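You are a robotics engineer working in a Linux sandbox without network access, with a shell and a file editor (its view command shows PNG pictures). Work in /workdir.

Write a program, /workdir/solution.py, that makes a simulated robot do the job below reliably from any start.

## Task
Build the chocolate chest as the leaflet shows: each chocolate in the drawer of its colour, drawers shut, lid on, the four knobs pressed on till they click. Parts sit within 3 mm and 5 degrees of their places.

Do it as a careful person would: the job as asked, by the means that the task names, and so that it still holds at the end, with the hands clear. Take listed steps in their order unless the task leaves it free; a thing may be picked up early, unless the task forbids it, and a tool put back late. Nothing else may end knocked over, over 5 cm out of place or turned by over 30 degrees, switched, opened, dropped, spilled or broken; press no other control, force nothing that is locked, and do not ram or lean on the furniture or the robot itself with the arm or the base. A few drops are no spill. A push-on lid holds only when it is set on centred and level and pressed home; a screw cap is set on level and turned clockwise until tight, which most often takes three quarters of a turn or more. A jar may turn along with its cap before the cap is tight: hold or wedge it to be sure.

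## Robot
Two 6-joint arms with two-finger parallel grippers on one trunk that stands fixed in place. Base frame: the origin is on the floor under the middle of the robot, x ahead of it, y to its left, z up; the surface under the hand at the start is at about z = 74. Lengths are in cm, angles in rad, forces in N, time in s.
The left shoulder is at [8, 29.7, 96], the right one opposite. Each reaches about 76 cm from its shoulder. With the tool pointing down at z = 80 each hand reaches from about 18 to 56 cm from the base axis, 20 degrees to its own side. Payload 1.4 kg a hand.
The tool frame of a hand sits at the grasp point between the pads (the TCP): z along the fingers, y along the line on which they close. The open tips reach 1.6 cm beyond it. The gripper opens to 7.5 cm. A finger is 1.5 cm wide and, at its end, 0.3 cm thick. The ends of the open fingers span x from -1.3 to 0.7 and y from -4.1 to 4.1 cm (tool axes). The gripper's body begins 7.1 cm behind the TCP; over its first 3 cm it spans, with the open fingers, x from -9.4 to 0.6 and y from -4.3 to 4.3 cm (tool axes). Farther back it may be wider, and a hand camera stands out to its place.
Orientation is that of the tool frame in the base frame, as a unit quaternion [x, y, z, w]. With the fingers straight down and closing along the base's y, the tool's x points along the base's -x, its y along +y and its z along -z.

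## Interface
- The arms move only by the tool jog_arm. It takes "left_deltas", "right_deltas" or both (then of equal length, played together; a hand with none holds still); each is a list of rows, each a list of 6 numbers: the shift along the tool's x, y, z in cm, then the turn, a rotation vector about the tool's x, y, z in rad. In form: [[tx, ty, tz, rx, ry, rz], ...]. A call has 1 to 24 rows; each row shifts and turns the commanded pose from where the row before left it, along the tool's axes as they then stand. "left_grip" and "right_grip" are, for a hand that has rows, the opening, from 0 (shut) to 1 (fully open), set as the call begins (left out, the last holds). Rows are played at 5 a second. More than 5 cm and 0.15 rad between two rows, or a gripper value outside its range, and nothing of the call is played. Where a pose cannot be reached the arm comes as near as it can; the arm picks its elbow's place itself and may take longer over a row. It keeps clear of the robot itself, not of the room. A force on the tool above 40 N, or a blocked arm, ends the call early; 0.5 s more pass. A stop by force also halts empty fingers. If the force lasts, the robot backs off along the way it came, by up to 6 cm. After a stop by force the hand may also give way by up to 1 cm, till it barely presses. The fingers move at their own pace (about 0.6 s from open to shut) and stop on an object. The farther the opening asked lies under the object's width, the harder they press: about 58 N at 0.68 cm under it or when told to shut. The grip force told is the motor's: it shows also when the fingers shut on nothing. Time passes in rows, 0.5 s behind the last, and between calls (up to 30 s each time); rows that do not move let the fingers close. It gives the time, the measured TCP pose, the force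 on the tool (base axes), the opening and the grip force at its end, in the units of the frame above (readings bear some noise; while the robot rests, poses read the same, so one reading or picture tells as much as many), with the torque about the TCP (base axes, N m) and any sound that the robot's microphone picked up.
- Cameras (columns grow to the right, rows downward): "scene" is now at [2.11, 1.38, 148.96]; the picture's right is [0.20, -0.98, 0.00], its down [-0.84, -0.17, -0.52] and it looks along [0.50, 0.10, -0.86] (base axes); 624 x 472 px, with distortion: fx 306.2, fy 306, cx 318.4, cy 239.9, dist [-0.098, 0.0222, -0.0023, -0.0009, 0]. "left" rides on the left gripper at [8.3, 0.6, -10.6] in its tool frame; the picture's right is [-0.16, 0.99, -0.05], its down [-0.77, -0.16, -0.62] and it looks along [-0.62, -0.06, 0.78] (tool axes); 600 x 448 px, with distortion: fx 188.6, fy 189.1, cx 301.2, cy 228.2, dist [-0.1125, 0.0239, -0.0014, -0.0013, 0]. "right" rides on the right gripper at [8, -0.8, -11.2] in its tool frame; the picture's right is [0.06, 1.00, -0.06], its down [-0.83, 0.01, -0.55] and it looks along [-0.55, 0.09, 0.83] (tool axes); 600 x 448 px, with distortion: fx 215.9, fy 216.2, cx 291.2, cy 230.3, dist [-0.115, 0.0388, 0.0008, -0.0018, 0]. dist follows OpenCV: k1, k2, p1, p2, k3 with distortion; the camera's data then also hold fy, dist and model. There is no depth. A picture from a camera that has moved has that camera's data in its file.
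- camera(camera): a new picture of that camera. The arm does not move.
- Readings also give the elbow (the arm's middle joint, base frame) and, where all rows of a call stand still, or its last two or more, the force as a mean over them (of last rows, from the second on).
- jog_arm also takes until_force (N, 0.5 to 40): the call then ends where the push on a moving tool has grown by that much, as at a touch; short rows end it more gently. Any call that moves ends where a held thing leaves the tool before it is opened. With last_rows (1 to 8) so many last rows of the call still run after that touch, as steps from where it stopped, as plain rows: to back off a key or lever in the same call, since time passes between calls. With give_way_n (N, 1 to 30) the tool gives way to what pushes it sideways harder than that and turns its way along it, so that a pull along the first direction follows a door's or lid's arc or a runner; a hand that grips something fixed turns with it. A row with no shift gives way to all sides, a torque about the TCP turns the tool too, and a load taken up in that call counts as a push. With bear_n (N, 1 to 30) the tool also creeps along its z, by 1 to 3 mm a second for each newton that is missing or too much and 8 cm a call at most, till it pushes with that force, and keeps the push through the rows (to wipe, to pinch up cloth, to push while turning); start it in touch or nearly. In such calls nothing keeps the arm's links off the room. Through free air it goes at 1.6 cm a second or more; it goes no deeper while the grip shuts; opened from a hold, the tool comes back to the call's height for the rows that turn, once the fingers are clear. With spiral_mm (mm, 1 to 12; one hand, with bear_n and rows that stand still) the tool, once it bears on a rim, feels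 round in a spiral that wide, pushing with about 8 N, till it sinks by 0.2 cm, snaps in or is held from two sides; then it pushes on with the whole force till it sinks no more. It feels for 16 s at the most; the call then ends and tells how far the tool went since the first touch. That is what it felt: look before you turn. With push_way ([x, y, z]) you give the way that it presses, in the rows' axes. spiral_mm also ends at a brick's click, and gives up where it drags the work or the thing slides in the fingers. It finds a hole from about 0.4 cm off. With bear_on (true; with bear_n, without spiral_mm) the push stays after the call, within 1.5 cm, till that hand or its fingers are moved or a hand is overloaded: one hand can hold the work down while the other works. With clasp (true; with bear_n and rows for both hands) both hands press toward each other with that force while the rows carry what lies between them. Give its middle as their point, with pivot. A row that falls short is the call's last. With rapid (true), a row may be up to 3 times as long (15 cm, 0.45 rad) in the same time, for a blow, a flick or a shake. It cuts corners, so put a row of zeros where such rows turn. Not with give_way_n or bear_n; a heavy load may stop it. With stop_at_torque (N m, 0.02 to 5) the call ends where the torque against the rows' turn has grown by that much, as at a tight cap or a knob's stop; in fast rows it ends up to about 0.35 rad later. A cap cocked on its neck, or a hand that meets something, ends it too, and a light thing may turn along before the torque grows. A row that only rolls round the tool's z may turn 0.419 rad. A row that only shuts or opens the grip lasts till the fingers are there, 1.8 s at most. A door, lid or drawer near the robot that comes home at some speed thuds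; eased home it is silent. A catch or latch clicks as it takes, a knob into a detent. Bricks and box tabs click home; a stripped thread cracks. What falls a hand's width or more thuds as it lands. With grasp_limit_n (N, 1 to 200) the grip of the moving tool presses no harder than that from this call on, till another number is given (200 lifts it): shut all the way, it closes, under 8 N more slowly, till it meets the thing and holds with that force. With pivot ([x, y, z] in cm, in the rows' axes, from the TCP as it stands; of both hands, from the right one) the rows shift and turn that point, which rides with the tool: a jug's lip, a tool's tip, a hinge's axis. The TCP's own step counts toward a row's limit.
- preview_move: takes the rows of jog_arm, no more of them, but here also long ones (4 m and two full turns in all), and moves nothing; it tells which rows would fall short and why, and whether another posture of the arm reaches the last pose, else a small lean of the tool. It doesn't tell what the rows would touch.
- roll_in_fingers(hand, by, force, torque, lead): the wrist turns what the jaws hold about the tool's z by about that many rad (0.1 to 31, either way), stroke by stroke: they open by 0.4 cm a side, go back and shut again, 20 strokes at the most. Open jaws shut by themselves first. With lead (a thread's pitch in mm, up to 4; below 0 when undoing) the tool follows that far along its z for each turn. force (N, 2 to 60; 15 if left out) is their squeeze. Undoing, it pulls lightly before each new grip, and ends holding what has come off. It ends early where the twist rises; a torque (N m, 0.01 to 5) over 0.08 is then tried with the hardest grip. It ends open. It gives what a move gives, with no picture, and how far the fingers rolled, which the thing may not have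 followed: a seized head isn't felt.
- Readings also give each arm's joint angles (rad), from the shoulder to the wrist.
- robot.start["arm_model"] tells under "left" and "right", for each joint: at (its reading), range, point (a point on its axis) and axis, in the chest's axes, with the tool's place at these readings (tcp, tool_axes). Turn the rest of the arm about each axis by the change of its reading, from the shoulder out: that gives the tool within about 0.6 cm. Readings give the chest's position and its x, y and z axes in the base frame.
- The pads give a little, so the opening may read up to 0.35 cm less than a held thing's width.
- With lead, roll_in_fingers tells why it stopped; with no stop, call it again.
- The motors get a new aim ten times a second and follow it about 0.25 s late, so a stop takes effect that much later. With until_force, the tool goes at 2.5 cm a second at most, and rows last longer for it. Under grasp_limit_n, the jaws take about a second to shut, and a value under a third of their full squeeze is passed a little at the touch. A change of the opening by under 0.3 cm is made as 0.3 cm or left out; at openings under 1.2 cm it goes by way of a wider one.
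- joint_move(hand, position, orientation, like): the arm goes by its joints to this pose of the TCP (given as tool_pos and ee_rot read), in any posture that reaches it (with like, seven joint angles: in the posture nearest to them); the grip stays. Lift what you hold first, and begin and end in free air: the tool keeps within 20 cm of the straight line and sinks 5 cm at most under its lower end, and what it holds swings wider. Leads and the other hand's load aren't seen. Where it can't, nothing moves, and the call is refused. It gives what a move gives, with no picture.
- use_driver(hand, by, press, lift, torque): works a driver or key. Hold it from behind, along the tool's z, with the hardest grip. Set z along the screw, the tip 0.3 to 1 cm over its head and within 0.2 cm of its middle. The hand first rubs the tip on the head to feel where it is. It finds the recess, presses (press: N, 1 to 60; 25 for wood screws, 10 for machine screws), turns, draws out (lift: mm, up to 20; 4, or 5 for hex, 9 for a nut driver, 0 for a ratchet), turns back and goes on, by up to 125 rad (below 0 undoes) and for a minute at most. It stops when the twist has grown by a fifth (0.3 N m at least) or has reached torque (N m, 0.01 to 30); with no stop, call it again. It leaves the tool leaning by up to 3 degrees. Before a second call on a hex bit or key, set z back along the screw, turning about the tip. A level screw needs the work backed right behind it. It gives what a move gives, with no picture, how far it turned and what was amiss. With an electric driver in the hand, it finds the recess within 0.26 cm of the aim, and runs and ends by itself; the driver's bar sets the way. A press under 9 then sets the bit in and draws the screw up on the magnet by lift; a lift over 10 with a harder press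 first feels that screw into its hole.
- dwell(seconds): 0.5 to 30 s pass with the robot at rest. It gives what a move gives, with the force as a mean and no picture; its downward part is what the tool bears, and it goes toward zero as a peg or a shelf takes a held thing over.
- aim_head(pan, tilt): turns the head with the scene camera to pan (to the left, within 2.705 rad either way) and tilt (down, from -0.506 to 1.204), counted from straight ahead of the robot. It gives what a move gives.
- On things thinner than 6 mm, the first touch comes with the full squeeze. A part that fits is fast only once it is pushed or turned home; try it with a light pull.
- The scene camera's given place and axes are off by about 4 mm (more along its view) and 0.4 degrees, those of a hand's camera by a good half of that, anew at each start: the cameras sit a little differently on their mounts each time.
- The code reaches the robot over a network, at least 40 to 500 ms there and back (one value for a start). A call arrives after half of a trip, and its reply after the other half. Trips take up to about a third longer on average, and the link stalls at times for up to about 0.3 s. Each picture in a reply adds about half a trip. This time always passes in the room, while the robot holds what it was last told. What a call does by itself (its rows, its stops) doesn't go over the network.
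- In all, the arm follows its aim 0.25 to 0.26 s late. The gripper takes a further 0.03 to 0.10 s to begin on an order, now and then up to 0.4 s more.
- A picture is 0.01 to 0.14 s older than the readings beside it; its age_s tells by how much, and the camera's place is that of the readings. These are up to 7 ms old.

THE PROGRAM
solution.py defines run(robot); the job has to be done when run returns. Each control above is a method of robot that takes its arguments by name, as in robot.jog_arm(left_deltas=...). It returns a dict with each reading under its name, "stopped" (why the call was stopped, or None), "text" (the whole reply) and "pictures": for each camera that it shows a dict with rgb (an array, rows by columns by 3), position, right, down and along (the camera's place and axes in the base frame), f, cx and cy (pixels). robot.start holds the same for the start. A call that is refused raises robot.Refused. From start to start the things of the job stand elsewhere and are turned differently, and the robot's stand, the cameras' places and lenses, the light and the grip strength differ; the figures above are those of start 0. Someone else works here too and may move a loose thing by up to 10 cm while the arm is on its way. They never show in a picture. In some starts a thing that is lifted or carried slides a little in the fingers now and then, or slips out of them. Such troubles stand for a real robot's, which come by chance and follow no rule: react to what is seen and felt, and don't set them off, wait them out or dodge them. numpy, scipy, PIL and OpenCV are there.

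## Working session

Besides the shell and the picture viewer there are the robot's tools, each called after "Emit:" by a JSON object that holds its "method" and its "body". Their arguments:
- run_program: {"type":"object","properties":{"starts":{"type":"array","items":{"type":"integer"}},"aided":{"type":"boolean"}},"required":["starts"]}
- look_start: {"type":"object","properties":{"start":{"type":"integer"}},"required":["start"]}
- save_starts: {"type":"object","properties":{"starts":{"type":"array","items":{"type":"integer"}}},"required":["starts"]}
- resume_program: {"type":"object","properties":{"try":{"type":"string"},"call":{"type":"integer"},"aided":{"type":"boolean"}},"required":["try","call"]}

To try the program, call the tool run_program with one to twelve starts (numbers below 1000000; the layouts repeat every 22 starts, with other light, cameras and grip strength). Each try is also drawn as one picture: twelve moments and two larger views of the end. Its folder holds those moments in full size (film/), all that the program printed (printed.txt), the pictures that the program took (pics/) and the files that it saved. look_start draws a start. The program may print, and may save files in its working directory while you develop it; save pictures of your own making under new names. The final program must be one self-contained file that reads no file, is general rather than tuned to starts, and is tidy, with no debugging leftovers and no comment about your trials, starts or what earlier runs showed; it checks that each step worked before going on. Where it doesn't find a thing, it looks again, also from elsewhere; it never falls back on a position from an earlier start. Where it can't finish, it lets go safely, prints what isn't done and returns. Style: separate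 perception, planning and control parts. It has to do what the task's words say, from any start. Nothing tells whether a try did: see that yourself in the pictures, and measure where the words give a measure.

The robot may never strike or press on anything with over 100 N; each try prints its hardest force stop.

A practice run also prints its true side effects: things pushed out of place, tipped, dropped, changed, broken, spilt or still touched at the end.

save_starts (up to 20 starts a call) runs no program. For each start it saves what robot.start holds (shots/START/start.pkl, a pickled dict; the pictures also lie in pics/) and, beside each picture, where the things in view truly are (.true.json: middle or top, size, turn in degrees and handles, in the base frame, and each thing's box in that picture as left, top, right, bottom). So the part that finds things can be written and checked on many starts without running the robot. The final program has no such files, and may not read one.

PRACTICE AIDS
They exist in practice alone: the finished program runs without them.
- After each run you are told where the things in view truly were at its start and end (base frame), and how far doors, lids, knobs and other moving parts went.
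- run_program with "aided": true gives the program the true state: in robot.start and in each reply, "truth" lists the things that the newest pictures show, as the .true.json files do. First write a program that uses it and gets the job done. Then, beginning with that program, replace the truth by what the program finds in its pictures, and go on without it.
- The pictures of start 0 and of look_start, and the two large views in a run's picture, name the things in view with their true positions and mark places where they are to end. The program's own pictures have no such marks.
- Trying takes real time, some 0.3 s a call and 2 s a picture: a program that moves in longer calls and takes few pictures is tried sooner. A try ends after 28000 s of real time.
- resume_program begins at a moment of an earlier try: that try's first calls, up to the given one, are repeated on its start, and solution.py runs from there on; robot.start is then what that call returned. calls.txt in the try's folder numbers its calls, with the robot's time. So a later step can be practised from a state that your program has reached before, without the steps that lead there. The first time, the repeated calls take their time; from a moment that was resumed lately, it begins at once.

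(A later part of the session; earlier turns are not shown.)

```bash
cd /workdir; wc -l src/*.py; ls runs | tail -15; cat src/h_planning.py
```

```text
   211 src/a_geometry.py
    98 src/b_solids.py
   128 src/c_models.py
   254 src/d_picture.py
   218 src/e_belief.py
   279 src/f_tracker.py
   333 src/g_search.py
   428 src/h_planning.py
   125 src/i_ways.py
   260 src/j_control.py
   388 src/k_skills.py
   176 src/l_fitting.py
   148 src/m_job.py
  3046 total
045_start27
045_start28
045_start29
045_start30
046_start44
046_start45
046_start46
046_start47
046_start48
046_start49
046_start50
046_start51
046_start52
046_start53
046_start54


# =============================================================================
# Planning 1: room for the arms
# =============================================================================

MOUNTING_BOARD = (Shape([box("black", (-20, 16.8), (-52, 52), (70, 84.8))] + [
    box("black", (-2, 12), (y - 6, y + 6), (84, 101)) for y in (-30, 30)], 3.0), np.eye(4), 1)
PARKED = {hand: np.array([0.65 * side, -0.75, 0.15, -0.2, 0, 0]) for hand, side in zip(HANDS, (1, -1))}
FULLY_OPEN = 7.5


class Room:
    """What one arm has to keep clear of. `moved` gives other poses for parts, or None for gone."""

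    def __init__(self, belief, hand, moved=None, with_other_arm=True):
        self.belief, self.hand = belief, hand
        poses = {part: belief.pose(part) for part in belief.located()}
        for part, T in (moved or {}).items():
            for kin in belief.family(part):
                poses[kin] = None if T is None else T @ inv(belief.pose(part)) @ belief.pose(kin)
        self.bodies = [(part.shape, T, belief.scale) for part, T in poses.items() if T is not None]
        self.bodies += [MOUNTING_BOARD] + belief.robot_bodies(other(hand)) * with_other_arm
        self.middles = np.array([apply(T, shape.middle * k) for shape, T, k in self.bodies])
        self.radii = np.array([shape.radius * k for shape, _, k in self.bodies])
        self.bounds = np.array([[0, 0, 1, -belief.table], *belief.walls])

    def around(self, body, limit, table=True):
        shape, T, scale = body
        if table:
            planes = self.bounds @ T
            limit = min(limit, (shape.skin @ planes[:, :3].T * scale + planes[:, 3]).min())
        apart = norm(self.middles - apply(T, shape.middle * scale), axis=1) - self.radii
        for index in np.nonzero(apart < shape.radius * scale + limit)[0]:
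            limit = gap_between(body, self.bodies[index], limit)
        return limit

    def clearance(self, q, gap, load=(), limit=1.5):
        """Room round the arm at motor angles q; camera and links need more than the fingers."""
        bodies = self.belief.robot_bodies(self.hand, q, gap)
        carried = [((shape, bodies[0][1] @ local, self.belief.scale), 0) for shape, local in load]
        for body, extra in [*zip(bodies[:2] + bodies[-2:], (0, 0.2, 0, 0.5)), *carried]:
            limit = self.around(body, limit + extra) - extra
            if limit < 0:
                break
        return limit

    def raised(self, q, height):
        """A posture with the tool higher up, leaning ahead if the arm is too short otherwise."""
        T = forward(self.hand, q)
        for lean in (0, 0.15, 0.3, 0.5):
            R = rot_exp(-lean * rot_z(q[0])[:, 1]) @ T[:3, :3]
            higher = inverse(self.hand, pose(T[:3, 3] + Z * height, R), 0.02)
            if higher is not None and higher[2] > -1.1:
                return higher
        return q - np.eye(6)[1] * height / 40

    def route(self, start, goal, gap, load=()):
        """Postures to pass through, by straight moves of the joints."""
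        ends = [self.clearance(q, gap, load) for q in (start, goal)]
        tools = [forward(self.hand, q) for q in (start, goal)]
        best, best_excess = None, -np.inf
        for level in (None, 8, 12, 16, 21, 27):
            way = [start, goal]
            if level:
                way[1:1] = [self.raised(q, max(self.belief.table + level - T[2, 3], 0))
                            for q, T in zip(way, tools)]
            excess = np.inf
            for a, b in zip(way, way[1:]):
                for q in np.linspace(a, b, int(abs(b - a) @ JOINT_LEVERS / 2.5) + 2)[1:]:
                    place = forward(self.hand, q)[:3, 3]
                    needed = min(1.4, *(end - 0.15 + 0.12 * norm(place - T[:3, 3])
                                        for end, T in zip(ends, tools)))
                    excess = min(excess, self.clearance(q, gap, load) - needed)
                    if excess < best_excess:
                        break
            if excess >= 0:
                return way[1:]
            if excess > best_excess:
                best, best_excess = way[1:], excess
        return best


JOINT_LEVERS = np.array([45, 35, 30, 20, 15, 8])


def posture_cost(q):
    """Grows toward the joints' limits, a stretched elbow and a wrist bent far aside."""
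    return (max(0, 0.3 - joint_room(q)) * 6 + max(0, -0.3 - q[2]) ** 2 * 4
            + max(0, abs(q[4]) - 0.7) * 3 + 0.1 * abs(q[5]))


def posture(belief, hand, T, margin=0.05):
    q = belief.motors_for(hand, T, margin)
    return q if q is not None and q[2] > -1.2 + margin and abs(q[4]) < 1.3 else None


# =============================================================================
# Planning 2: grasps, and ways to get a part from one grasp to another
# =============================================================================

PAD_POINT = np.array([-0.1, PAD_MIDDLE, 0.85])


def pinches(style, points, closing, width, spare, pitches, cost=0.0, leans=(0,), short=0.0, press=None):
    """Grasps that close along `closing` on each point, from above or pitched about that axis.

    A lean tips the pads out of true as they close, for more reach; the part then follows them.
    The pads stay `short` of the point. Before they close they move on by `press`, into touch.
    """
    for point, side, pitch, lean in itertools.product(points, (1, -1), pitches, leans):
        heading = math.atan2(-side * closing[0], side * closing[1])
        axes = tool_axes(heading, rad(pitch), side * closing[2] * QUARTER)
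        yield SimpleNamespace(style=style, point=point - axes[:, 2] * short, width=width, spare=spare,
                              axes=axes, heading=heading, pitch=pitch, press=press,
                              lean=rot_exp(np.cross(Z, closing) * rad(lean)),
                              cost=cost + 0.25 * abs(lean) + 0.03 * lean ** 2)


_, PEG_GRASP = pinches("peg", [(0, -4.45, 1.45)], X, 0.4, 2.4, (42,), press=0.35 * Y)


@lru_cache(maxsize=None)
def upright_grasps(kind):
    slopes = (-25, 0, 15, 30, 42)
    if kind == "carcass":
        sides = [(x, y, 7.9) for x in (-6.31, 6.31) for y in (-1.2, 1.0)]
        return [*pinches("wall", sides, X, 0.32, 2.5, slopes, 0.3),
                *pinches("wall", [(x, 3.66, 7.9) for x in (-3, 0, 3)], Y, 0.32, 2.5, slopes),
                *pinches("wall", [(x, 0, 8.95) for x in (-6.31, 6.31)], X, 0.32, 2.0, slopes, 2.3),
                *pinches("wall", [(x, 3.66, 8.95) for x in (-2, 2)], Y, 0.32, 2.0, slopes, 2.0)]
    if kind == "divider":
        return [*pinches("faces", [(0, y, 2.7) for y in (-2.3, -1.2, 0, 1.2, 2.3)], X, 0.28, 2.0,
                         (20, 30, 42), leans=(0, -4, 4, -8, 8, -11, 11, -14, 14))]
    if kind == "drawer":
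        return [*pinches("sides", [(0, y, 1.7) for y in (-2.8, 0, 2.5)], X, 5.33, 2.0, slopes + (36,)),
                *pinches("wall", [(x, 0, 2.3) for x in (-2.56, 2.56)], X, 0.2, 2.0, slopes, 0.7),
                *pinches("wall", [(0, 3.28, 2.3)], Y, 0.2, 2.0, slopes, 0.7),
                *pinches("wall", [(0, -3.22, 3.0)], Y, 0.32, 1.6, slopes, 2.0)]
    if kind == "shelf":
        return [*pinches("middle", [(0, y, 2.4) for y in (-1.2, 0, 1.2)], X, 0.72, 2.5, slopes),
                *pinches("wall", [(x, 0, 2.4) for x in (-5.97, 5.97)], X, 0.2, 2.0, slopes, 1.0),
                *pinches("ends", [(0, 0, 2.4)], Y, 6.42, 2.0, slopes, 1.5)]
    point, width, spare, slopes = {"lid": ((0, 0, 2.15), 3.6, 3.4, (0, 15, 30, 42)),
                                   "chocolate": ((0, 0, 1.55), 2.72, 1.8, (0, 10, 20, 30, 42)),
                                   "knob": ((0, 0, 1.65), 1.7, 1.8, (-40, 0, 20, 35, 45))}[kind]
    return [grasp for turn in np.arange(12) * math.pi / 12
            for grasp in pinches("round", [point], rot_z(turn) @ X, width, spare, slopes)]


@lru_cache(maxsize=None)
def turning_grasps(kind):
    """Grasps from all round, for parts that have fallen over."""
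    around = [quarter + pitch for quarter in range(-180, 180, 90) for pitch in (0, 20, 40, 50, 70)]
    if kind == "carcass":
        sides = [(x, y, 8.0) for x in (-6.31, 6.31) for y in (-2.2, 0.5)]
        return [*pinches("wall", sides, X, 0.32, 2.5, around, 0.5),
                *pinches("wall", [(x, 3.66, 8.2) for x in (-2, 2)], Y, 0.32, 2.5, around, 0.5)]
    if kind == "drawer":
        return [*pinches("sides", [(0, y, 1.65) for y in (-2.0, 2.0)], X, 5.33, 2.0, around, 0.5),
                *pinches("sides", [(x, 2.0, 1.65) for x in (-2.45, 2.45)], Z, 3.29, 2.5, around, 1.0)]
    if kind == "shelf":
        return [*pinches("middle", [(0, y, 2.2) for y in (-2.0, 2.0)], X, 0.72, 2.5, around, 0.5),
                *pinches("ends", [(x, 0, 1.0) for x in (-5.9, 0, 5.9)], Y, 6.42, 2.0, around, 1.5)]
    if kind == "divider":
        return [grasp for side in (1, -1)
                for grasp in pinches("edges", [(side * 0.95, y, 1.72) for y in (-2, 0, 2)], Z, 3.44,
                                     1.6, around, 1.0, press=-0.55 * side * X)
                if grasp.axes[0, 2] * side < -0.6]
    if kind == "lid":
        return []
    points, width, length = {"chocolate": ([Z], 2.72, 2.27),
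                             "knob": ([1.25 * Z, 0.95 * Z], 1.7, 1.84)}[kind]
    return [grasp for short in (0.15, 0.5) for grasp in (
        *pinches("round", points, X, width, 2.2, around, 0.3 + short, short=short),
        *pinches("ends", [Z * length / 2], Z, length, 2.2, around, 2.0 + short, short=short))]


def lies_upright(belief, part):
    return tilt_of(belief.pose(part)) < 0.15


def lies_flat(belief, part):
    return part.kind == "divider" and abs(belief.pose(part)[2, 0]) > 0.95


def tool_in_part(grasp, scale):
    axes = grasp.lean @ grasp.axes
    return pose(grasp.point * scale - axes @ PAD_POINT, axes)


def settled(grasp):
    return SimpleNamespace(**{**vars(grasp), "lean": np.eye(3), "cost": 0.0})


def opening_for(grasp, scale, spare=None):
    return min(grasp.width * scale + (spare or grasp.spare), FULLY_OPEN)


def backed_off(T, distance, way=None):
    return shifted(T, unit(Z - T[:3, 2] if way is None else way) * distance)


def grasp_cost(room, grasp, T, margin, spare=None, way=None):
    """How awkward a grasp is with the part at T; None if it cannot be made.

    The jaws stand `spare` wider than the part, and the hand comes and goes along `way`.
    """
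    belief = room.belief
    tool = T @ tool_in_part(grasp, belief.scale)
    if tool[2, 2] > -0.45:
        return None
    at, before = (posture(belief, room.hand, U, margin) for U in (tool, backed_off(tool, 3, way)))
    if at is None or before is None:
        return None
    opening = opening_for(grasp, belief.scale, spare)
    if room.clearance(at, opening, limit=0.3) < 0.05:
        return None
    aside = room.around(belief.robot_bodies(room.hand, at, opening)[0], 0.6, table=False)
    above = room.clearance(before, opening, limit=0.6)
    if above < 0.1:
        return None
    return (grasp.cost + max(posture_cost(at), posture_cost(before)) + 3 * (0.6 - min(aside, above))
            + 8 * max(0, abs(tool[2, 1]) - 0.25))


def free_spots(belief, part, table, keep_out):
    """Places on the table with room for the part, spread apart, the roomiest first."""
    spots = np.mgrid[24:53:2, -30:50:2].reshape(2, -1).T.astype(float)
    crowd = np.vstack([footprint(belief, p) for p in belief.located() if p.root() is not part]
                      + [keep_out])
    size = norm((part.shape.high - part.shape.low)[:2]) * belief.scale / 2
    room = np.minimum(norm(spots[:, None] - crowd, axis=2).min(axis=1),
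                      [inside(table, spot) - 3 for spot in spots]) - size
    merit = np.minimum(room, 6) - 0.08 * norm(spots - (36, 12), axis=1)
    chosen = []
    for index in np.argsort(-merit):
        if room[index] > 1.2 and all(norm(spots[index] - spot) > 8 for spot, _ in chosen):
            chosen.append((spots[index], 0.3 * max(0, 5 - room[index])))
    return chosen[:7]


def stations_for(belief, part, table, keep_out):
    """Poses (and their costs) in which the part can be let go on the table."""
    spots, turns = free_spots(belief, part, table, keep_out), [UPRIGHT]
    if not lies_upright(belief, part):
        spots = spots[:3]
        turns = [UPRIGHT, rot_x(rad(14)), rot_x(rad(-14))] * (part.kind != "divider")
        turns += [rot_x(rad(a)) for a in (90, 108, -108)] if part.is_round else TIPPED[part.kind]
    return [(pose((*spot, belief.table), rot_z(yaw)) @ resting(part.shape, R, belief.scale),
             cost + 0.5 * (R is not UPRIGHT))
            for R in turns for spot, cost in spots for yaw in np.arange(12) * math.pi / 6]


def plan_transfer(belief, part, hands, end_cost, stations, avoid=()):
    """The cheapest way to a grasp that `end_cost(hand, grasp)` accepts.

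    The part may be set down at `stations` (pose, cost) on the way. Gives the first leg as
    (hand, grasp, station pose or None if that grasp is the last), or None.
    """
    grasps = upright_grasps(part.kind) + turning_grasps(part.kind) * (not lies_upright(belief, part))
    options = list(itertools.product(hands, grasps))
    tools = np.array([tool_in_part(grasp, belief.scale) for _, grasp in options])
    places = [(belief.pose(part), 0.0)] + list(stations)
    ending = np.array([np.inf if (c := end_cost(hand, settled(grasp))) is None else c
                       for hand, grasp in options])
    costs = np.full((len(places), len(options)), np.inf)
    checked, rooms = set(), {}

    def estimate(place):
        for k, ((hand, grasp), tool) in enumerate(zip(options, places[place][0] @ tools)):
            if tool[2, 2] < -0.45 and (q := posture(belief, hand, tool)) is not None:
                costs[place, k] = grasp.cost + posture_cost(q)

    def check(place, k):
        hand, grasp = options[k]
        if (place, hand) not in rooms:
            rooms[place, hand] = Room(belief, hand, {part: places[place][0]}, part.parent in HANDS)
        cost = grasp_cost(rooms[place, hand], grasp, places[place][0], 0.14 if place else 0.05)
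        failures = sum(h == hand and g is grasp for h, g in avoid)
        costs[place, k] = np.inf if cost is None else cost + 1.5 * failures
        checked.add((place, k))

    def cheapest():
        tolls = np.array([np.inf] + [4 + toll for _, toll in stations])[:, None]
        held, history = [costs[0]], []
        for _ in range(3):
            down = held[-1] + costs + tolls
            up = down.min(axis=1, keepdims=True) + costs
            history.append((down.argmin(axis=1), up.argmin(axis=0)))
            held.append(up.min(axis=0))
        total = np.array(held) + ending
        stops, k = np.unravel_index(total.argmin(), total.shape)
        steps = []
        for brought_by, taken_at in history[:stops][::-1]:
            place = taken_at[k]
            steps[:0] = [(place, brought_by[place]), (place, k)]
            k = brought_by[place]
        return total.min(), [(0, k)] + steps

    for batch in ([0], range(1, len(places))):
        for place in batch:
            estimate(place)
        total, steps = cheapest()
        while total < np.inf and not checked.issuperset(steps):
            for step in set(steps) - checked:
                check(*step)
            total, steps = cheapest()
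        if total < 4 + ending.min():
            break
    if total == np.inf:
        return None
    return *options[steps[0][1]], places[steps[1][0]][0] if len(steps) > 1 else None


def plan_pick(belief, part, *arguments):
    """Like plan_transfer; a round part on its head has no front, so it is tried in several turns."""
    for _ in range(6 if part.is_round and tilt_of(belief.pose(part)) > 3 else 0):
        if leg := plan_transfer(belief, part, *arguments):
            return leg
        part.local = part.local @ pose(R=rot_z(rad(75)))
    return plan_transfer(belief, part, *arguments)


def plan_stroke(belief, part, length=6):
    """How shut fingertips can draw a part into the open: the hand, and its first and last pose.

    They bear on a plate that lies flat, and push any other part from behind.
    """
    T, scale, choices = belief.pose(part), belief.scale, []
    skin, middle = apply(T, part.shape.skin * scale), apply(T, part.shape.middle * scale)
    rooms = {hand: Room(belief, hand, {part: None}, False) for hand in HANDS}
    for hand, way in itertools.product(HANDS, [rot_z(k * math.pi / 8) @ X for k in range(16)]):
        shifts = np.linspace(0 * way, length * way, 4)
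        gaps = [rooms[hand].around((part.shape, shifted(T, s), scale), 4, table=False) for s in shifts]
        touch = middle + (0.55 * Z if lies_flat(belief, part)
                          else way * (((skin - middle) @ way).min() - 1.2))
        for turn, pitch in itertools.product((-90, -45, 0, 45, 90), (0, 20, 40)):
            R = tool_axes(math.atan2(*(middle - ARM_BASE[hand])[1::-1]) + rad(turn), rad(pitch))
            tools = [pose(touch + shift - R[:, 2] * FINGER_TIP, R) for shift in shifts]
            postures = [posture(belief, hand, tool) for tool in tools]
            if min(gaps) > min(gaps[0], 0.2) - 0.2 and all(q is not None for q in postures):
                cost = 0.3 * norm(tools[-1][:2, 3] - (38, 10)) - gaps[-1] + posture_cost(postures[0])
                choices.append((cost, hand, tools, postures))
    for _, hand, tools, postures in sorted(choices, key=lambda choice: choice[0]):
        if (all(rooms[hand].clearance(q, 0) > 0.1 for q in postures)
                and Room(belief, hand, None, False).clearance(postures[0], 0) > -0.1):
            return hand, tools[0], tools[-1]
    return None


def plan_tipping(belief, hand, drawer, spots):
    """Postures that turn a held drawer over above one of some spots, as low as the hand allows."""
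    room, load = Room(belief, hand, {drawer: None}, False), [(drawer.shape, drawer.local)]
    middle, choices = apply(drawer.local, drawer.shape.middle), []

    def lowest(spot, angles):
        pitch, side, roll = np.radians(angles)
        R = rot_y(-pitch) @ rot_x(side) @ rot_z(roll) @ TOOL_DOWN
        span = spot - ARM_BASE[hand][:2]
        aside = (R @ (middle - WRIST_IN_TOOL))[1] / norm(span)
        R = rot_z(math.atan2(span[1], span[0]) - math.asin(np.clip(aside, -1, 1))) @ R
        for height in np.arange(5, 13, 0.7):
            q = inverse(hand, pose(np.append(spot, belief.table + height) - R @ middle, R), 0.02)
            if q is not None and room.clearance(q, belief.arms[hand].gap, load) > 0.9:
                return height + 20 * (R @ drawer.local[:3, 2])[2], q
        return np.inf, None

    for spot, pitch, side in itertools.product(spots, (-20, 0, 20), (-1, 1)):
        angles = pitch, 85 * side, -(90 + pitch) * side
        costs, way = zip(*(lowest(spot, step) for step in np.linspace((40, 0, 0), angles, 9)))
        if max(costs) < np.inf:
            choices.append((costs[-1], list(way)))
    return min(choices, key=lambda choice: choice[0], default=(0, None))[1]


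def plan_view(belief, hand, target, distance, unlike=(), room_needed=3.0, along=None):
    """A posture from which the hand's camera sees a point, if wanted roughly along a line."""
    room, mount = Room(belief, hand), belief.mounts[hand]
    azimuth = math.atan2(*(target - ARM_BASE[hand])[1::-1])
    choices = []
    for turn, pitch, slant in itertools.product(range(-100, 101, 25), (-20, 0, 20, 40, 55), (8, 22)):
        R = tool_axes(azimuth + rad(turn), rad(pitch))
        sight = R @ rot_y(-rad(slant)) @ Z
        q = posture(belief, hand, pose(target - sight * distance - R @ mount[:3, 3], R), 0.1)
        if q is not None and sight[2] < -0.45:
            sameness = sum(math.exp(-norm(q[3:] - seen[3:]) ** 2 / 0.6) for seen in unlike)
            askew = 0 if along is None else 1 - abs(sight @ along)
            choices.append((posture_cost(q) + 0.2 * norm(q - belief.arms[hand].q) + 3 * sameness
                            + 5 * askew, q, sight))
    for _, q, sight in sorted(choices, key=lambda choice: choice[0]):
        line = target - np.outer(np.arange(4, distance - 4, 0.25), sight)
        hidden = any((moved_planes(s.planes, T, k) @ np.c_[line, np.ones(len(line))].T).max(axis=1).min() < 0
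                     for s, T, k in room.bodies if norm(apply(T, s.middle * k) - target) > 2)
        if not hidden and room.clearance(q, FULLY_OPEN, limit=room_needed + 0.1) > room_needed:
            return q
    return None


def work_zone(home, scale):
    """Points that cover the ground needed under and in front of the chest."""
    spots = np.mgrid[-8.25:8.3:1.5, -13:5.1:1, 0:1].reshape(3, -1).T
    return apply(home, spots * scale)[:, :2]


def footprint(belief, part):
    return apply(belief.pose(part), part.shape.skin[::7] * belief.scale)[:, :2]


def in_the_way(belief, carcass, home, margin=2.0):
    zone = work_zone(home, belief.scale)
    return [part for part in belief.located() if part is not carcass and part.parent is None
            and norm(footprint(belief, part)[:, None] - zone, axis=2).min() < margin]


def plan_home(belief, carcass, table):
    """Where to build: within reach of both hands, the open front toward the left shoulder."""
    choices = []
    for reach, bearing in itertools.product((45, 46.5, 48), np.radians(range(-48, -22, 3))):
        spot = ARM_BASE["left"] * (1, 1, 0) + rot_z(bearing)[:, 0] * reach + Z * belief.table
        home = pose(spot, rot_z(bearing - QUARTER))
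        camera_x = apply(home, (3.1, -25, 0))[0]
        cost = (sum(9 if part.kind == "stand" else 1 for part in in_the_way(belief, carcass, home))
                + 0.1 * abs(reach - 45) + 0.3 * max(0, norm((spot - ARM_BASE["right"])[:2]) - 46)
                + 2 * max(0, 20.5 - camera_x)
                + max(0, 3 - min(inside(table, corner) for corner in apply(home, carcass.shape.boxes[0]))))
        choices.append((cost, home))
    return min(choices, key=lambda choice: choice[0])[1]
```

```bash
cd /workdir; cat src/k_skills.py
```

```text
# =============================================================================
# Skills 1: looking and searching
# =============================================================================

OVERVIEW = dict(pan=0.25, tilt=0.95)
SEARCH_GRID = ((55, 10), (55, 35), (35, 42), (28, 15), (35, -18), (55, -18))


class Observer:
    def __init__(self, robot):
        self.link, self.belief = Link(robot), Belief(robot.start)
        self.lenses = {hand: Lens(robot.start["pictures"][hand]) for hand in HANDS}
        self.arms = {hand: Arm(self.link, self.belief, hand) for hand in HANDS}
        add = self.belief.add_part
        self.carcass, self.lid, self.shelf = add("carcass"), add("lid"), add("shelf")
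        self.drawers = {flavour: add("drawer", flavour) for flavour in FLAVOURS}
        self.stand, self.divider = add("stand"), add("divider")
        self.chocolates = {flavour: add("chocolate", flavour) for flavour in FLAVOURS}
        self.knobs = [add("knob") for _ in BAYS]
        self.belief.put(self.divider, self.stand, pose(Z * STAND_FLOOR), np.zeros(6))
        self.table = None

    def park(self, hands=HANDS):
        for hand in hands:
            if abs(self.arms[hand].q - PARKED[hand]).max() > 0.1:
                self.arms[hand].travel(PARKED[hand])

    def use(self, hand):
        self.park([other(hand)])
        return self.arms[hand]

    def view(self, camera):
        shot = self.link.call("camera", camera=camera)["pictures"][camera]
        if camera not in self.lenses:
            self.lenses[camera] = Lens(shot)
        return View(self.belief, camera, self.lenses[camera], shot)

    def look(self, arm, *focus):
        view = self.view(arm.hand)
        track(view, focus)
        return view

    def look_at(self, point, distance, *focus, hand=None, **wishes):
        """Look at a point with the given or else the nearer hand; with the other if need be."""
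        first = hand or min(HANDS, key=lambda name: norm(point - ARM_BASE[name]))
        for name in (first, other(first)):
            arm = self.use(name)
            q = plan_view(self.belief, name, point, distance, room_needed=1.5, **wishes)
            if q is not None and not arm.holding() and arm.travel(q, FULLY_OPEN):
                break
        return self.look(arm, *focus)

    def inspect(self, part, **wishes):
        middle = apply(self.belief.pose(part), part.shape.middle)
        return self.look_at(middle, 19 + part.shape.radius, part, part.root(), **wishes)

    def survey(self):
        """Look over the whole table from the head: what has moved, and what is missing?"""
        belief = self.belief
        self.park()
        belief.loosen("scene", HEAD_DOUBT * 0.3)
        view = self.view("scene")
        if self.table is None:
            self.table = table_outline(view)
            belief.walls.append(side_wall(self.table))
        loose = [part for part in belief.located() if part.parent is None]
        track(view, loose)
        covers = [belief.pose(part) for part in belief.parts
                  if part.tumbled and not part.located and not part.is_round]
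        for part in loose:
            if (view.denies(part) and view.fits[part].shown > 0.8 and view.fits[part].fill < 0.55
                    and all(norm((T - belief.pose(part))[:2, 3]) > 12 for T in covers)):
                part.located = False
        for part in belief.parts:
            if not part.located and not part.tumbled:
                find(view, part, self.table)
        return view

    def calibrate(self, arm):
        """Look at the large parts from unlike postures, which shows the arm's own errors."""
        belief, seen = self.belief, []
        ahead = np.array([42, ARM_BASE[arm.hand][1] / 2])
        targets = sorted((part for part in belief.located() if part.shape.radius > 4),
                         key=lambda part: norm(belief.pose(part)[:2, 3] - ahead) - 4 * part.shape.radius)
        for distance, room_needed in ((30, 7), (26, 5), (22, 3.5), (20, 3), (20, 3)):
            for part in targets:
                middle = apply(belief.pose(part), Z * part.shape.high[2] * 0.8)
                q = plan_view(belief, arm.hand, middle, distance, seen, room_needed)
                if q is not None:
                    seen.append(q)
                    arm.travel(q, FULLY_OPEN)
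                    view = self.view(arm.hand)
                    track_fingers(view)
                    track(view)
                    break

    def is_in_haunt(self, part):
        """Look whether a lost part is in the seat that it came from or was going to."""
        haunt, part.haunt = part.haunt, None
        if haunt is None or not haunt[0].root().located:
            return False
        self.belief.put(part, *haunt, ANY_WAY * 0.1)
        view = self.inspect(part, along=Z if part.kind == "chocolate" else None)
        if view.confirms(part) or track_part(view, part, 2.0 if part.kind == "drawer" else 0.7):
            part.tumbled = part.kind == "chocolate" and spot_in_drawer(view, part, part.parent) is None
        if part.tumbled:
            self.belief.lose(part)
        return part.located

    def likely_spots(self, part, view):
        """Where to look closely for a part that the head's view has not made out."""
        belief, last = self.belief, self.belief.pose(part)[:2, 3]
        patches = sightings(view, part, joined(belief.pieces(part)), view.bodies().values(), self.table)
        spots = [spot for pixel in patches if (spot := on_level(view, pixel, 1.0))[0] < 78]
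        if part.is_round and self.lid.parent is None:
            spots += [apply(belief.pose(drawer), 2 * Z) for drawer in self.drawers.values()]
        spots = sorted(spots, key=lambda spot: norm(spot[:2] - last))[:5]
        return spots + [np.append(spot, belief.table + 1) for spot in (*[last] * part.tumbled, *SEARCH_GRID)]

    def locate(self, part):
        """Look for a part till it is found: from the head, then closely from two sides."""
        part = part.root()
        if part.located or self.is_in_haunt(part):
            return
        view = self.survey()
        if part.located:
            return
        for spot in self.likely_spots(part, view):
            part.tumbled = True
            view = self.look_at(spot, 23 + part.shape.radius, along=Z)
            if find_in_drawers(view, part):
                return
            if make_out(view, part, self.table, spot):
                view = self.inspect(part, hand=view.name, unlike=[self.arms[view.name].q])
                if make_out(view, part, self.table) or not view.denies(part):
                    return
                part.located = False
        raise Trouble(f"the {part.name} is not to be seen")


# =============================================================================
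# Skills 2: picking up, setting down and changing the grasp
# =============================================================================

FULL_SQUEEZE = 200
SQUEEZE = {"chocolate": 1.5, "knob": FULL_SQUEEZE, "sides": 6.0, "faces": 6.0, "ends": 1.0, "edges": 6.0}
FINGER_END = np.array([-0.1, PAD_MIDDLE, FINGER_TIP - 0.25])
HANDOVER = pose((37, 16, 21), rot_z(rad(65)))


class Worker(Observer):
    def __init__(self, robot):
        super().__init__(robot)
        self.home, self.failed_grasps = None, []

    def go(self, arm, tool, opening=None):
        q = posture(self.belief, arm.hand, tool, 0.0)
        if q is None or not arm.travel(q, opening):
            raise Trouble(f"the {arm.hand} hand does not get to its place")

    def is_still_there(self, arm, part):
        """Look at a part that is about to be grasped."""
        sought = self.stand if part.parent is self.stand else part
        view = self.look(arm, sought, sought.root())
        if sought.parent is None and (view.confirms(sought) or view.denies(sought)):
            if sought.tumbled or view.fits[sought].merit < 1.35:
                make_out(view, sought, self.table)
        if view.denies(sought) and sought.parent not in HANDS:
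            if view.fits[sought].support < 0.3 or view.fits[sought].fill < 0.7:
                self.belief.lose(sought)
        return sought.located

    def approach(self, arm, part, grasp):
        """Bring the open jaws round a part; False if it lies otherwise than planned for."""
        belief, planned = self.belief, self.belief.pose(part)

        def target():
            return belief.pose(part) @ tool_in_part(grasp, belief.scale)

        for distance in (7, 2.5):
            q = posture(belief, arm.hand, backed_off(target(), distance), 0.01)
            if q is not None:
                arm.travel(q, opening_for(grasp, belief.scale))
                if not self.is_still_there(arm, part):
                    self.failed_grasps.append((arm.hand, grasp))
                    raise Trouble(f"the {part.name} is not where it was")
                if (np.array(separation(planned, belief.pose(part))) > (1.5, 0.25)).any():
                    return False
        if separation(arm.tool, target())[0] > 5 or not any(
                arm.trim(target(), tool_gauge(target(), tolerance)) for tolerance in (0.15, 0.35)):
            self.failed_grasps.append((arm.hand, grasp))
            arm.withdraw()
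            raise Trouble(f"the hand does not get to the {part.name}")
        if grasp.press is not None:
            arm.glide([shifted(target(), belief.pose(part)[:3, :3] @ grasp.press)], step=0.2)
        return True

    def pick(self, arm, part, grasp):
        """Shut the jaws that stand round a part, and lift it."""
        belief, giver = self.belief, self.arms.get(part.parent)
        width, seated = grasp.width * belief.scale, isinstance(part.parent, Part)
        up = belief.pose(part)[:3, :3] @ grasp.lean[:, 2] if seated else Z
        arm.shut(SQUEEZE.get(part.kind, SQUEEZE.get(grasp.style, FULL_SQUEEZE)),
                 width - 0.2 if grasp.style == "edges" else 0)
        if abs(arm.gap + 0.08 - width) > (1.2 if part is self.lid else 0.4):
            self.failed_grasps.append((arm.hand, grasp))
            arm.open(opening_for(grasp, belief.scale))
            arm.withdraw()
            raise Trouble(f"the fingers have missed the {part.name}")
        part.haunt = (part.parent, part.local) if seated else None
        self.take_hold(arm, part, grasp)
        if giver:
            giver.open(FULLY_OPEN)
            giver.withdraw(-giver.tool[:3, 2])
        if grasp.style == "peg":
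            arm.glide([shifted(arm.tool, belief.pose(part)[:3, :3] @ (0, -8, 0.6))], step=0.5)
        arm.lift(up)
        self.check_hold(arm, part, self.look(arm, part))

    def take_hold(self, arm, part, grasp):
        """The pads centre the part and lay its faces flat against them."""
        belief = self.belief
        belief.attach(part, arm.hand)
        belief.loosen(part, (0.06, 0.3, 0.06, 0.08, 0.02, 0.08))
        R = part.local[:3, :3]
        lever, closing = R @ grasp.point * belief.scale, R @ grasp.axes[:, 1]
        J = np.array([[*Y, *np.cross(lever, Y)], [0, 0, 0, *X], [0, 0, 0, *Z]])
        error = np.r_[PAD_MIDDLE - part.local[1, 3] - lever[1], np.cross(closing, Y)[::2]]
        flat = 0.025 if grasp.style in ("round", "ends", "edges") else 0.005
        information = np.diag(np.array([0.04, flat, flat]) ** -2)
        belief.update(belief.columns(part, J), information, information @ error)
        arm.grasp = settled(grasp)

    def check_hold(self, arm, part, view):
        """A thin wall hardly shows in the opening, so there the picture has the say."""
        width = arm.grasp.width * self.belief.scale
        felt = arm.gap > min(0.45 * width, 1.0)
        if not felt and not (width < 0.25 and not view.denies(part)):
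            self.belief.lose(part)
            raise Trouble(f"the {part.name} is not in the hand")
        if view.denies(part) and view.fits[part].fill < 0.85 and not track_part(view, part, 1.5):
            raise Trouble(f"the {part.name} has shifted in the hand")
        if part.kind == "drawer" and part.local[1, :3] @ arm.grasp.axes[:, 1] < 0:
            raise Trouble(f"the {part.name} is the wrong way round")
        tips = apply(inv(part.local), FINGER_END) / self.belief.scale
        if norm(tips - np.clip(tips, part.shape.low, part.shape.high)) > 0.35 + 0.5 * part.is_round:
            raise Trouble(f"the {part.name} is sliding out of the hand")

    def let_go(self, arm, part, parent, local, spare=None, way=None):
        self.belief.put(part, parent, local, (ON_TABLE if parent is None else ANY_WAY) * 0.12)
        part.tumbled = False
        arm.open(max(arm.gap, 0) + (spare or arm.grasp.spare))
        arm.withdraw(way)

    def set_down(self, arm, part, T):
        belief = self.belief
        for height in (2.0, 1.2, 0.6):
            q = posture(belief, arm.hand, shifted(T, Z * height) @ inv(part.local), 0.01)
            if q is not None and arm.travel(q):
                break
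        else:
            raise Trouble(f"the {part.name} does not get to its place")
        view = self.look(arm, part)
        if view.denies(part):
            track_part(view, part, 1.5)
        above = shifted(T, Z * 0.4) @ inv(part.local)
        arm.trim(above, gauge(above, apply(T, part.shape.boxes[0]), np.eye(3), (0.3, 0.3, 0.12)))
        arm.glide([shifted(above, -Z * 0.5)], step=0.3)
        rest, may_roll = come_to_rest(belief, part, belief.pose(part)), part.is_round and part.tumbled
        self.let_go(arm, part, None, shifted(rest, -Z * belief.table))
        part.tumbled, part.glimpses = not lies_upright(belief, part), [[Guess(1.7, 0, rest, False)]]
        if may_roll or self.look(arm, part).denies(part):
            belief.lose(part)
            self.locate(part)

    def stations(self, part):
        zone = work_zone(self.home, self.belief.scale)
        return stations_for(self.belief, part, self.table, zone[:0] if part is self.carcass else zone)

    def put_aside(self, arm):
        """Set a held part down: right below if there is room, else in a free place."""
        belief, part = self.belief, arm.holding()
        room, tool = Room(belief, arm.hand, {part: None}, False), inv(part.local)
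        self.use(arm.hand)
        places = [come_to_rest(belief, part, belief.pose(part))] + [T for T, _ in self.stations(part)]
        lost = [belief.pose(gone) for gone in belief.parts if not gone.located]
        places.sort(key=lambda T: any(norm((T - last)[:2, 3]) < 11 for last in lost))
        for fall, T in itertools.product((0, 0.6, 1.2, 2.5), places):
            q = posture(belief, arm.hand, shifted(T, Z * (fall + 0.6)) @ tool, 0.03)
            if q is not None and room.clearance(q, arm.gap + 2, [(part.shape, part.local)]) > 0.4:
                return self.set_down(arm, part, shifted(T, Z * fall))
        raise Trouble(f"there is no place for the {part.name}")

    def empty(self, drawer):
        """The fingers do not get round what lies loose in a drawer, so it is tipped out."""
        belief = self.belief
        if drawer.parent is self.carcass:
            arm = self.use("left")
            if not self.approach(arm, drawer, PEG_GRASP):
                return
            self.pick(arm, drawer, PEG_GRASP)
        else:
            arm = self.fetch(drawer, lambda _, g: 0 if (g.style, g.pitch) == ("sides", 42) else None)
        spots = free_spots(belief, drawer, self.table, work_zone(self.home, belief.scale))
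        way = plan_tipping(belief, arm.hand, drawer, [spot for spot, _ in spots[:4]])
        if way is None or not (arm.travel(way[0]) and arm.sweep(way[1:])):
            raise Trouble(f"the {drawer.name} cannot be tipped")
        shaken = way[-1] + np.eye(6)[0] * 0.06 * -np.sign(way[-1][4])
        arm.send((arm.steps(way[-1], shaken, 4.5) + arm.steps(shaken, way[-1], 4.5)) * 6)
        for part in belief.family(drawer)[1:]:
            belief.lose(part)
        arm.sweep([q - np.eye(6)[1] * 0.06 for q in way[::-1]])
        self.put_aside(arm)

    def draw_out(self, part):
        """A part that cannot be grasped is looked at anew; if that has been done, it is shifted."""
        stroke = part.tumbled and plan_stroke(self.belief, part)
        if stroke:
            hand, first, last = stroke
            arm, press = self.use(hand), -0.8 * Z * (part is self.divider)
            self.go(arm, shifted(first, Z), 0)
            self.look(arm, part)
            arm.glide([shifted(first, press), shifted(last, press)])
            arm.withdraw(Z)
        self.belief.lose(part)

    def hold_out(self, plate):
        """A plate that lies flat is taken by its edges and held upright for the other hand."""
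        belief = self.belief

        def end_cost(hand, grasp):
            square, sticks_out = abs(grasp.axes[0, 2]) > 0.99, grasp.point[1] * grasp.axes[1, 0] < -1
            return 0 if hand == "right" and square and sticks_out else None

        arm = self.fetch(plate, end_cost)
        plate.local = max(half_turns(belief, plate, plate.local), key=lambda T: T[2, 0] + T[0, 1])
        self.go(arm, shifted(HANDOVER, Z * belief.table) @ inv(plate.local))
        self.check_hold(arm, plate, self.look(arm, plate))

    def fetch(self, part, end_cost):
        """Get a part into a hand with a grasp that `end_cost` accepts; gives the arm."""
        belief = self.belief
        for _ in range(9):
            self.locate(part)
            if part.tumbled and part.parent in self.drawers.values():
                self.empty(part.parent)
                raise Trouble(f"the {part.name} had fallen into a drawer")
            holder = self.arms.get(part.parent)
            if holder and end_cost(holder.hand, holder.grasp) is not None:
                return self.use(holder.hand)
            if holder and part is not self.divider:
                self.put_aside(holder)
                continue
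            if part.kind == "drawer" and part.facing < FACING_SURE and lies_upright(belief, part):
                self.inspect(part, along=belief.pose(part)[:3, 1])
            stands = part is not self.divider or not lies_upright(belief, part)
            hands = [hand for hand in HANDS if not self.arms[hand].holding()]
            leg = plan_pick(belief, part, hands, end_cost, self.stations(part) if stands else [],
                            self.failed_grasps)
            if leg is None:
                if part.parent is None:
                    self.draw_out(part)
                raise Trouble(f"there is no way to grasp the {part.name}")
            hand, grasp, station = leg
            arm = self.arms[hand] if holder else self.use(hand)
            if self.approach(arm, part, grasp):
                self.pick(arm, part, grasp)
                if station is not None:
                    self.set_down(self.use(hand), part, station)
        raise Trouble(f"the {part.name} does not come to hand")

    def move(self, part, places):
        """Move a part over the table to the first of some places (pose, cost) that it can go to."""
        @lru_cache(maxsize=None)
        def room(hand, index):
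            return Room(self.belief, hand, {part: places[index][0]}, False)

        def best_place(hand, grasp):
            for index, (T, toll) in enumerate(places):
                cost = grasp_cost(room(hand, index), grasp, T, 0.05 if part.parent == hand else 0.12)
                if cost is not None:
                    return cost + toll, T
            return None, None

        arm = self.fetch(part, lambda hand, grasp: best_place(hand, grasp)[0])
        self.set_down(arm, part, best_place(arm.hand, arm.grasp)[1])
```

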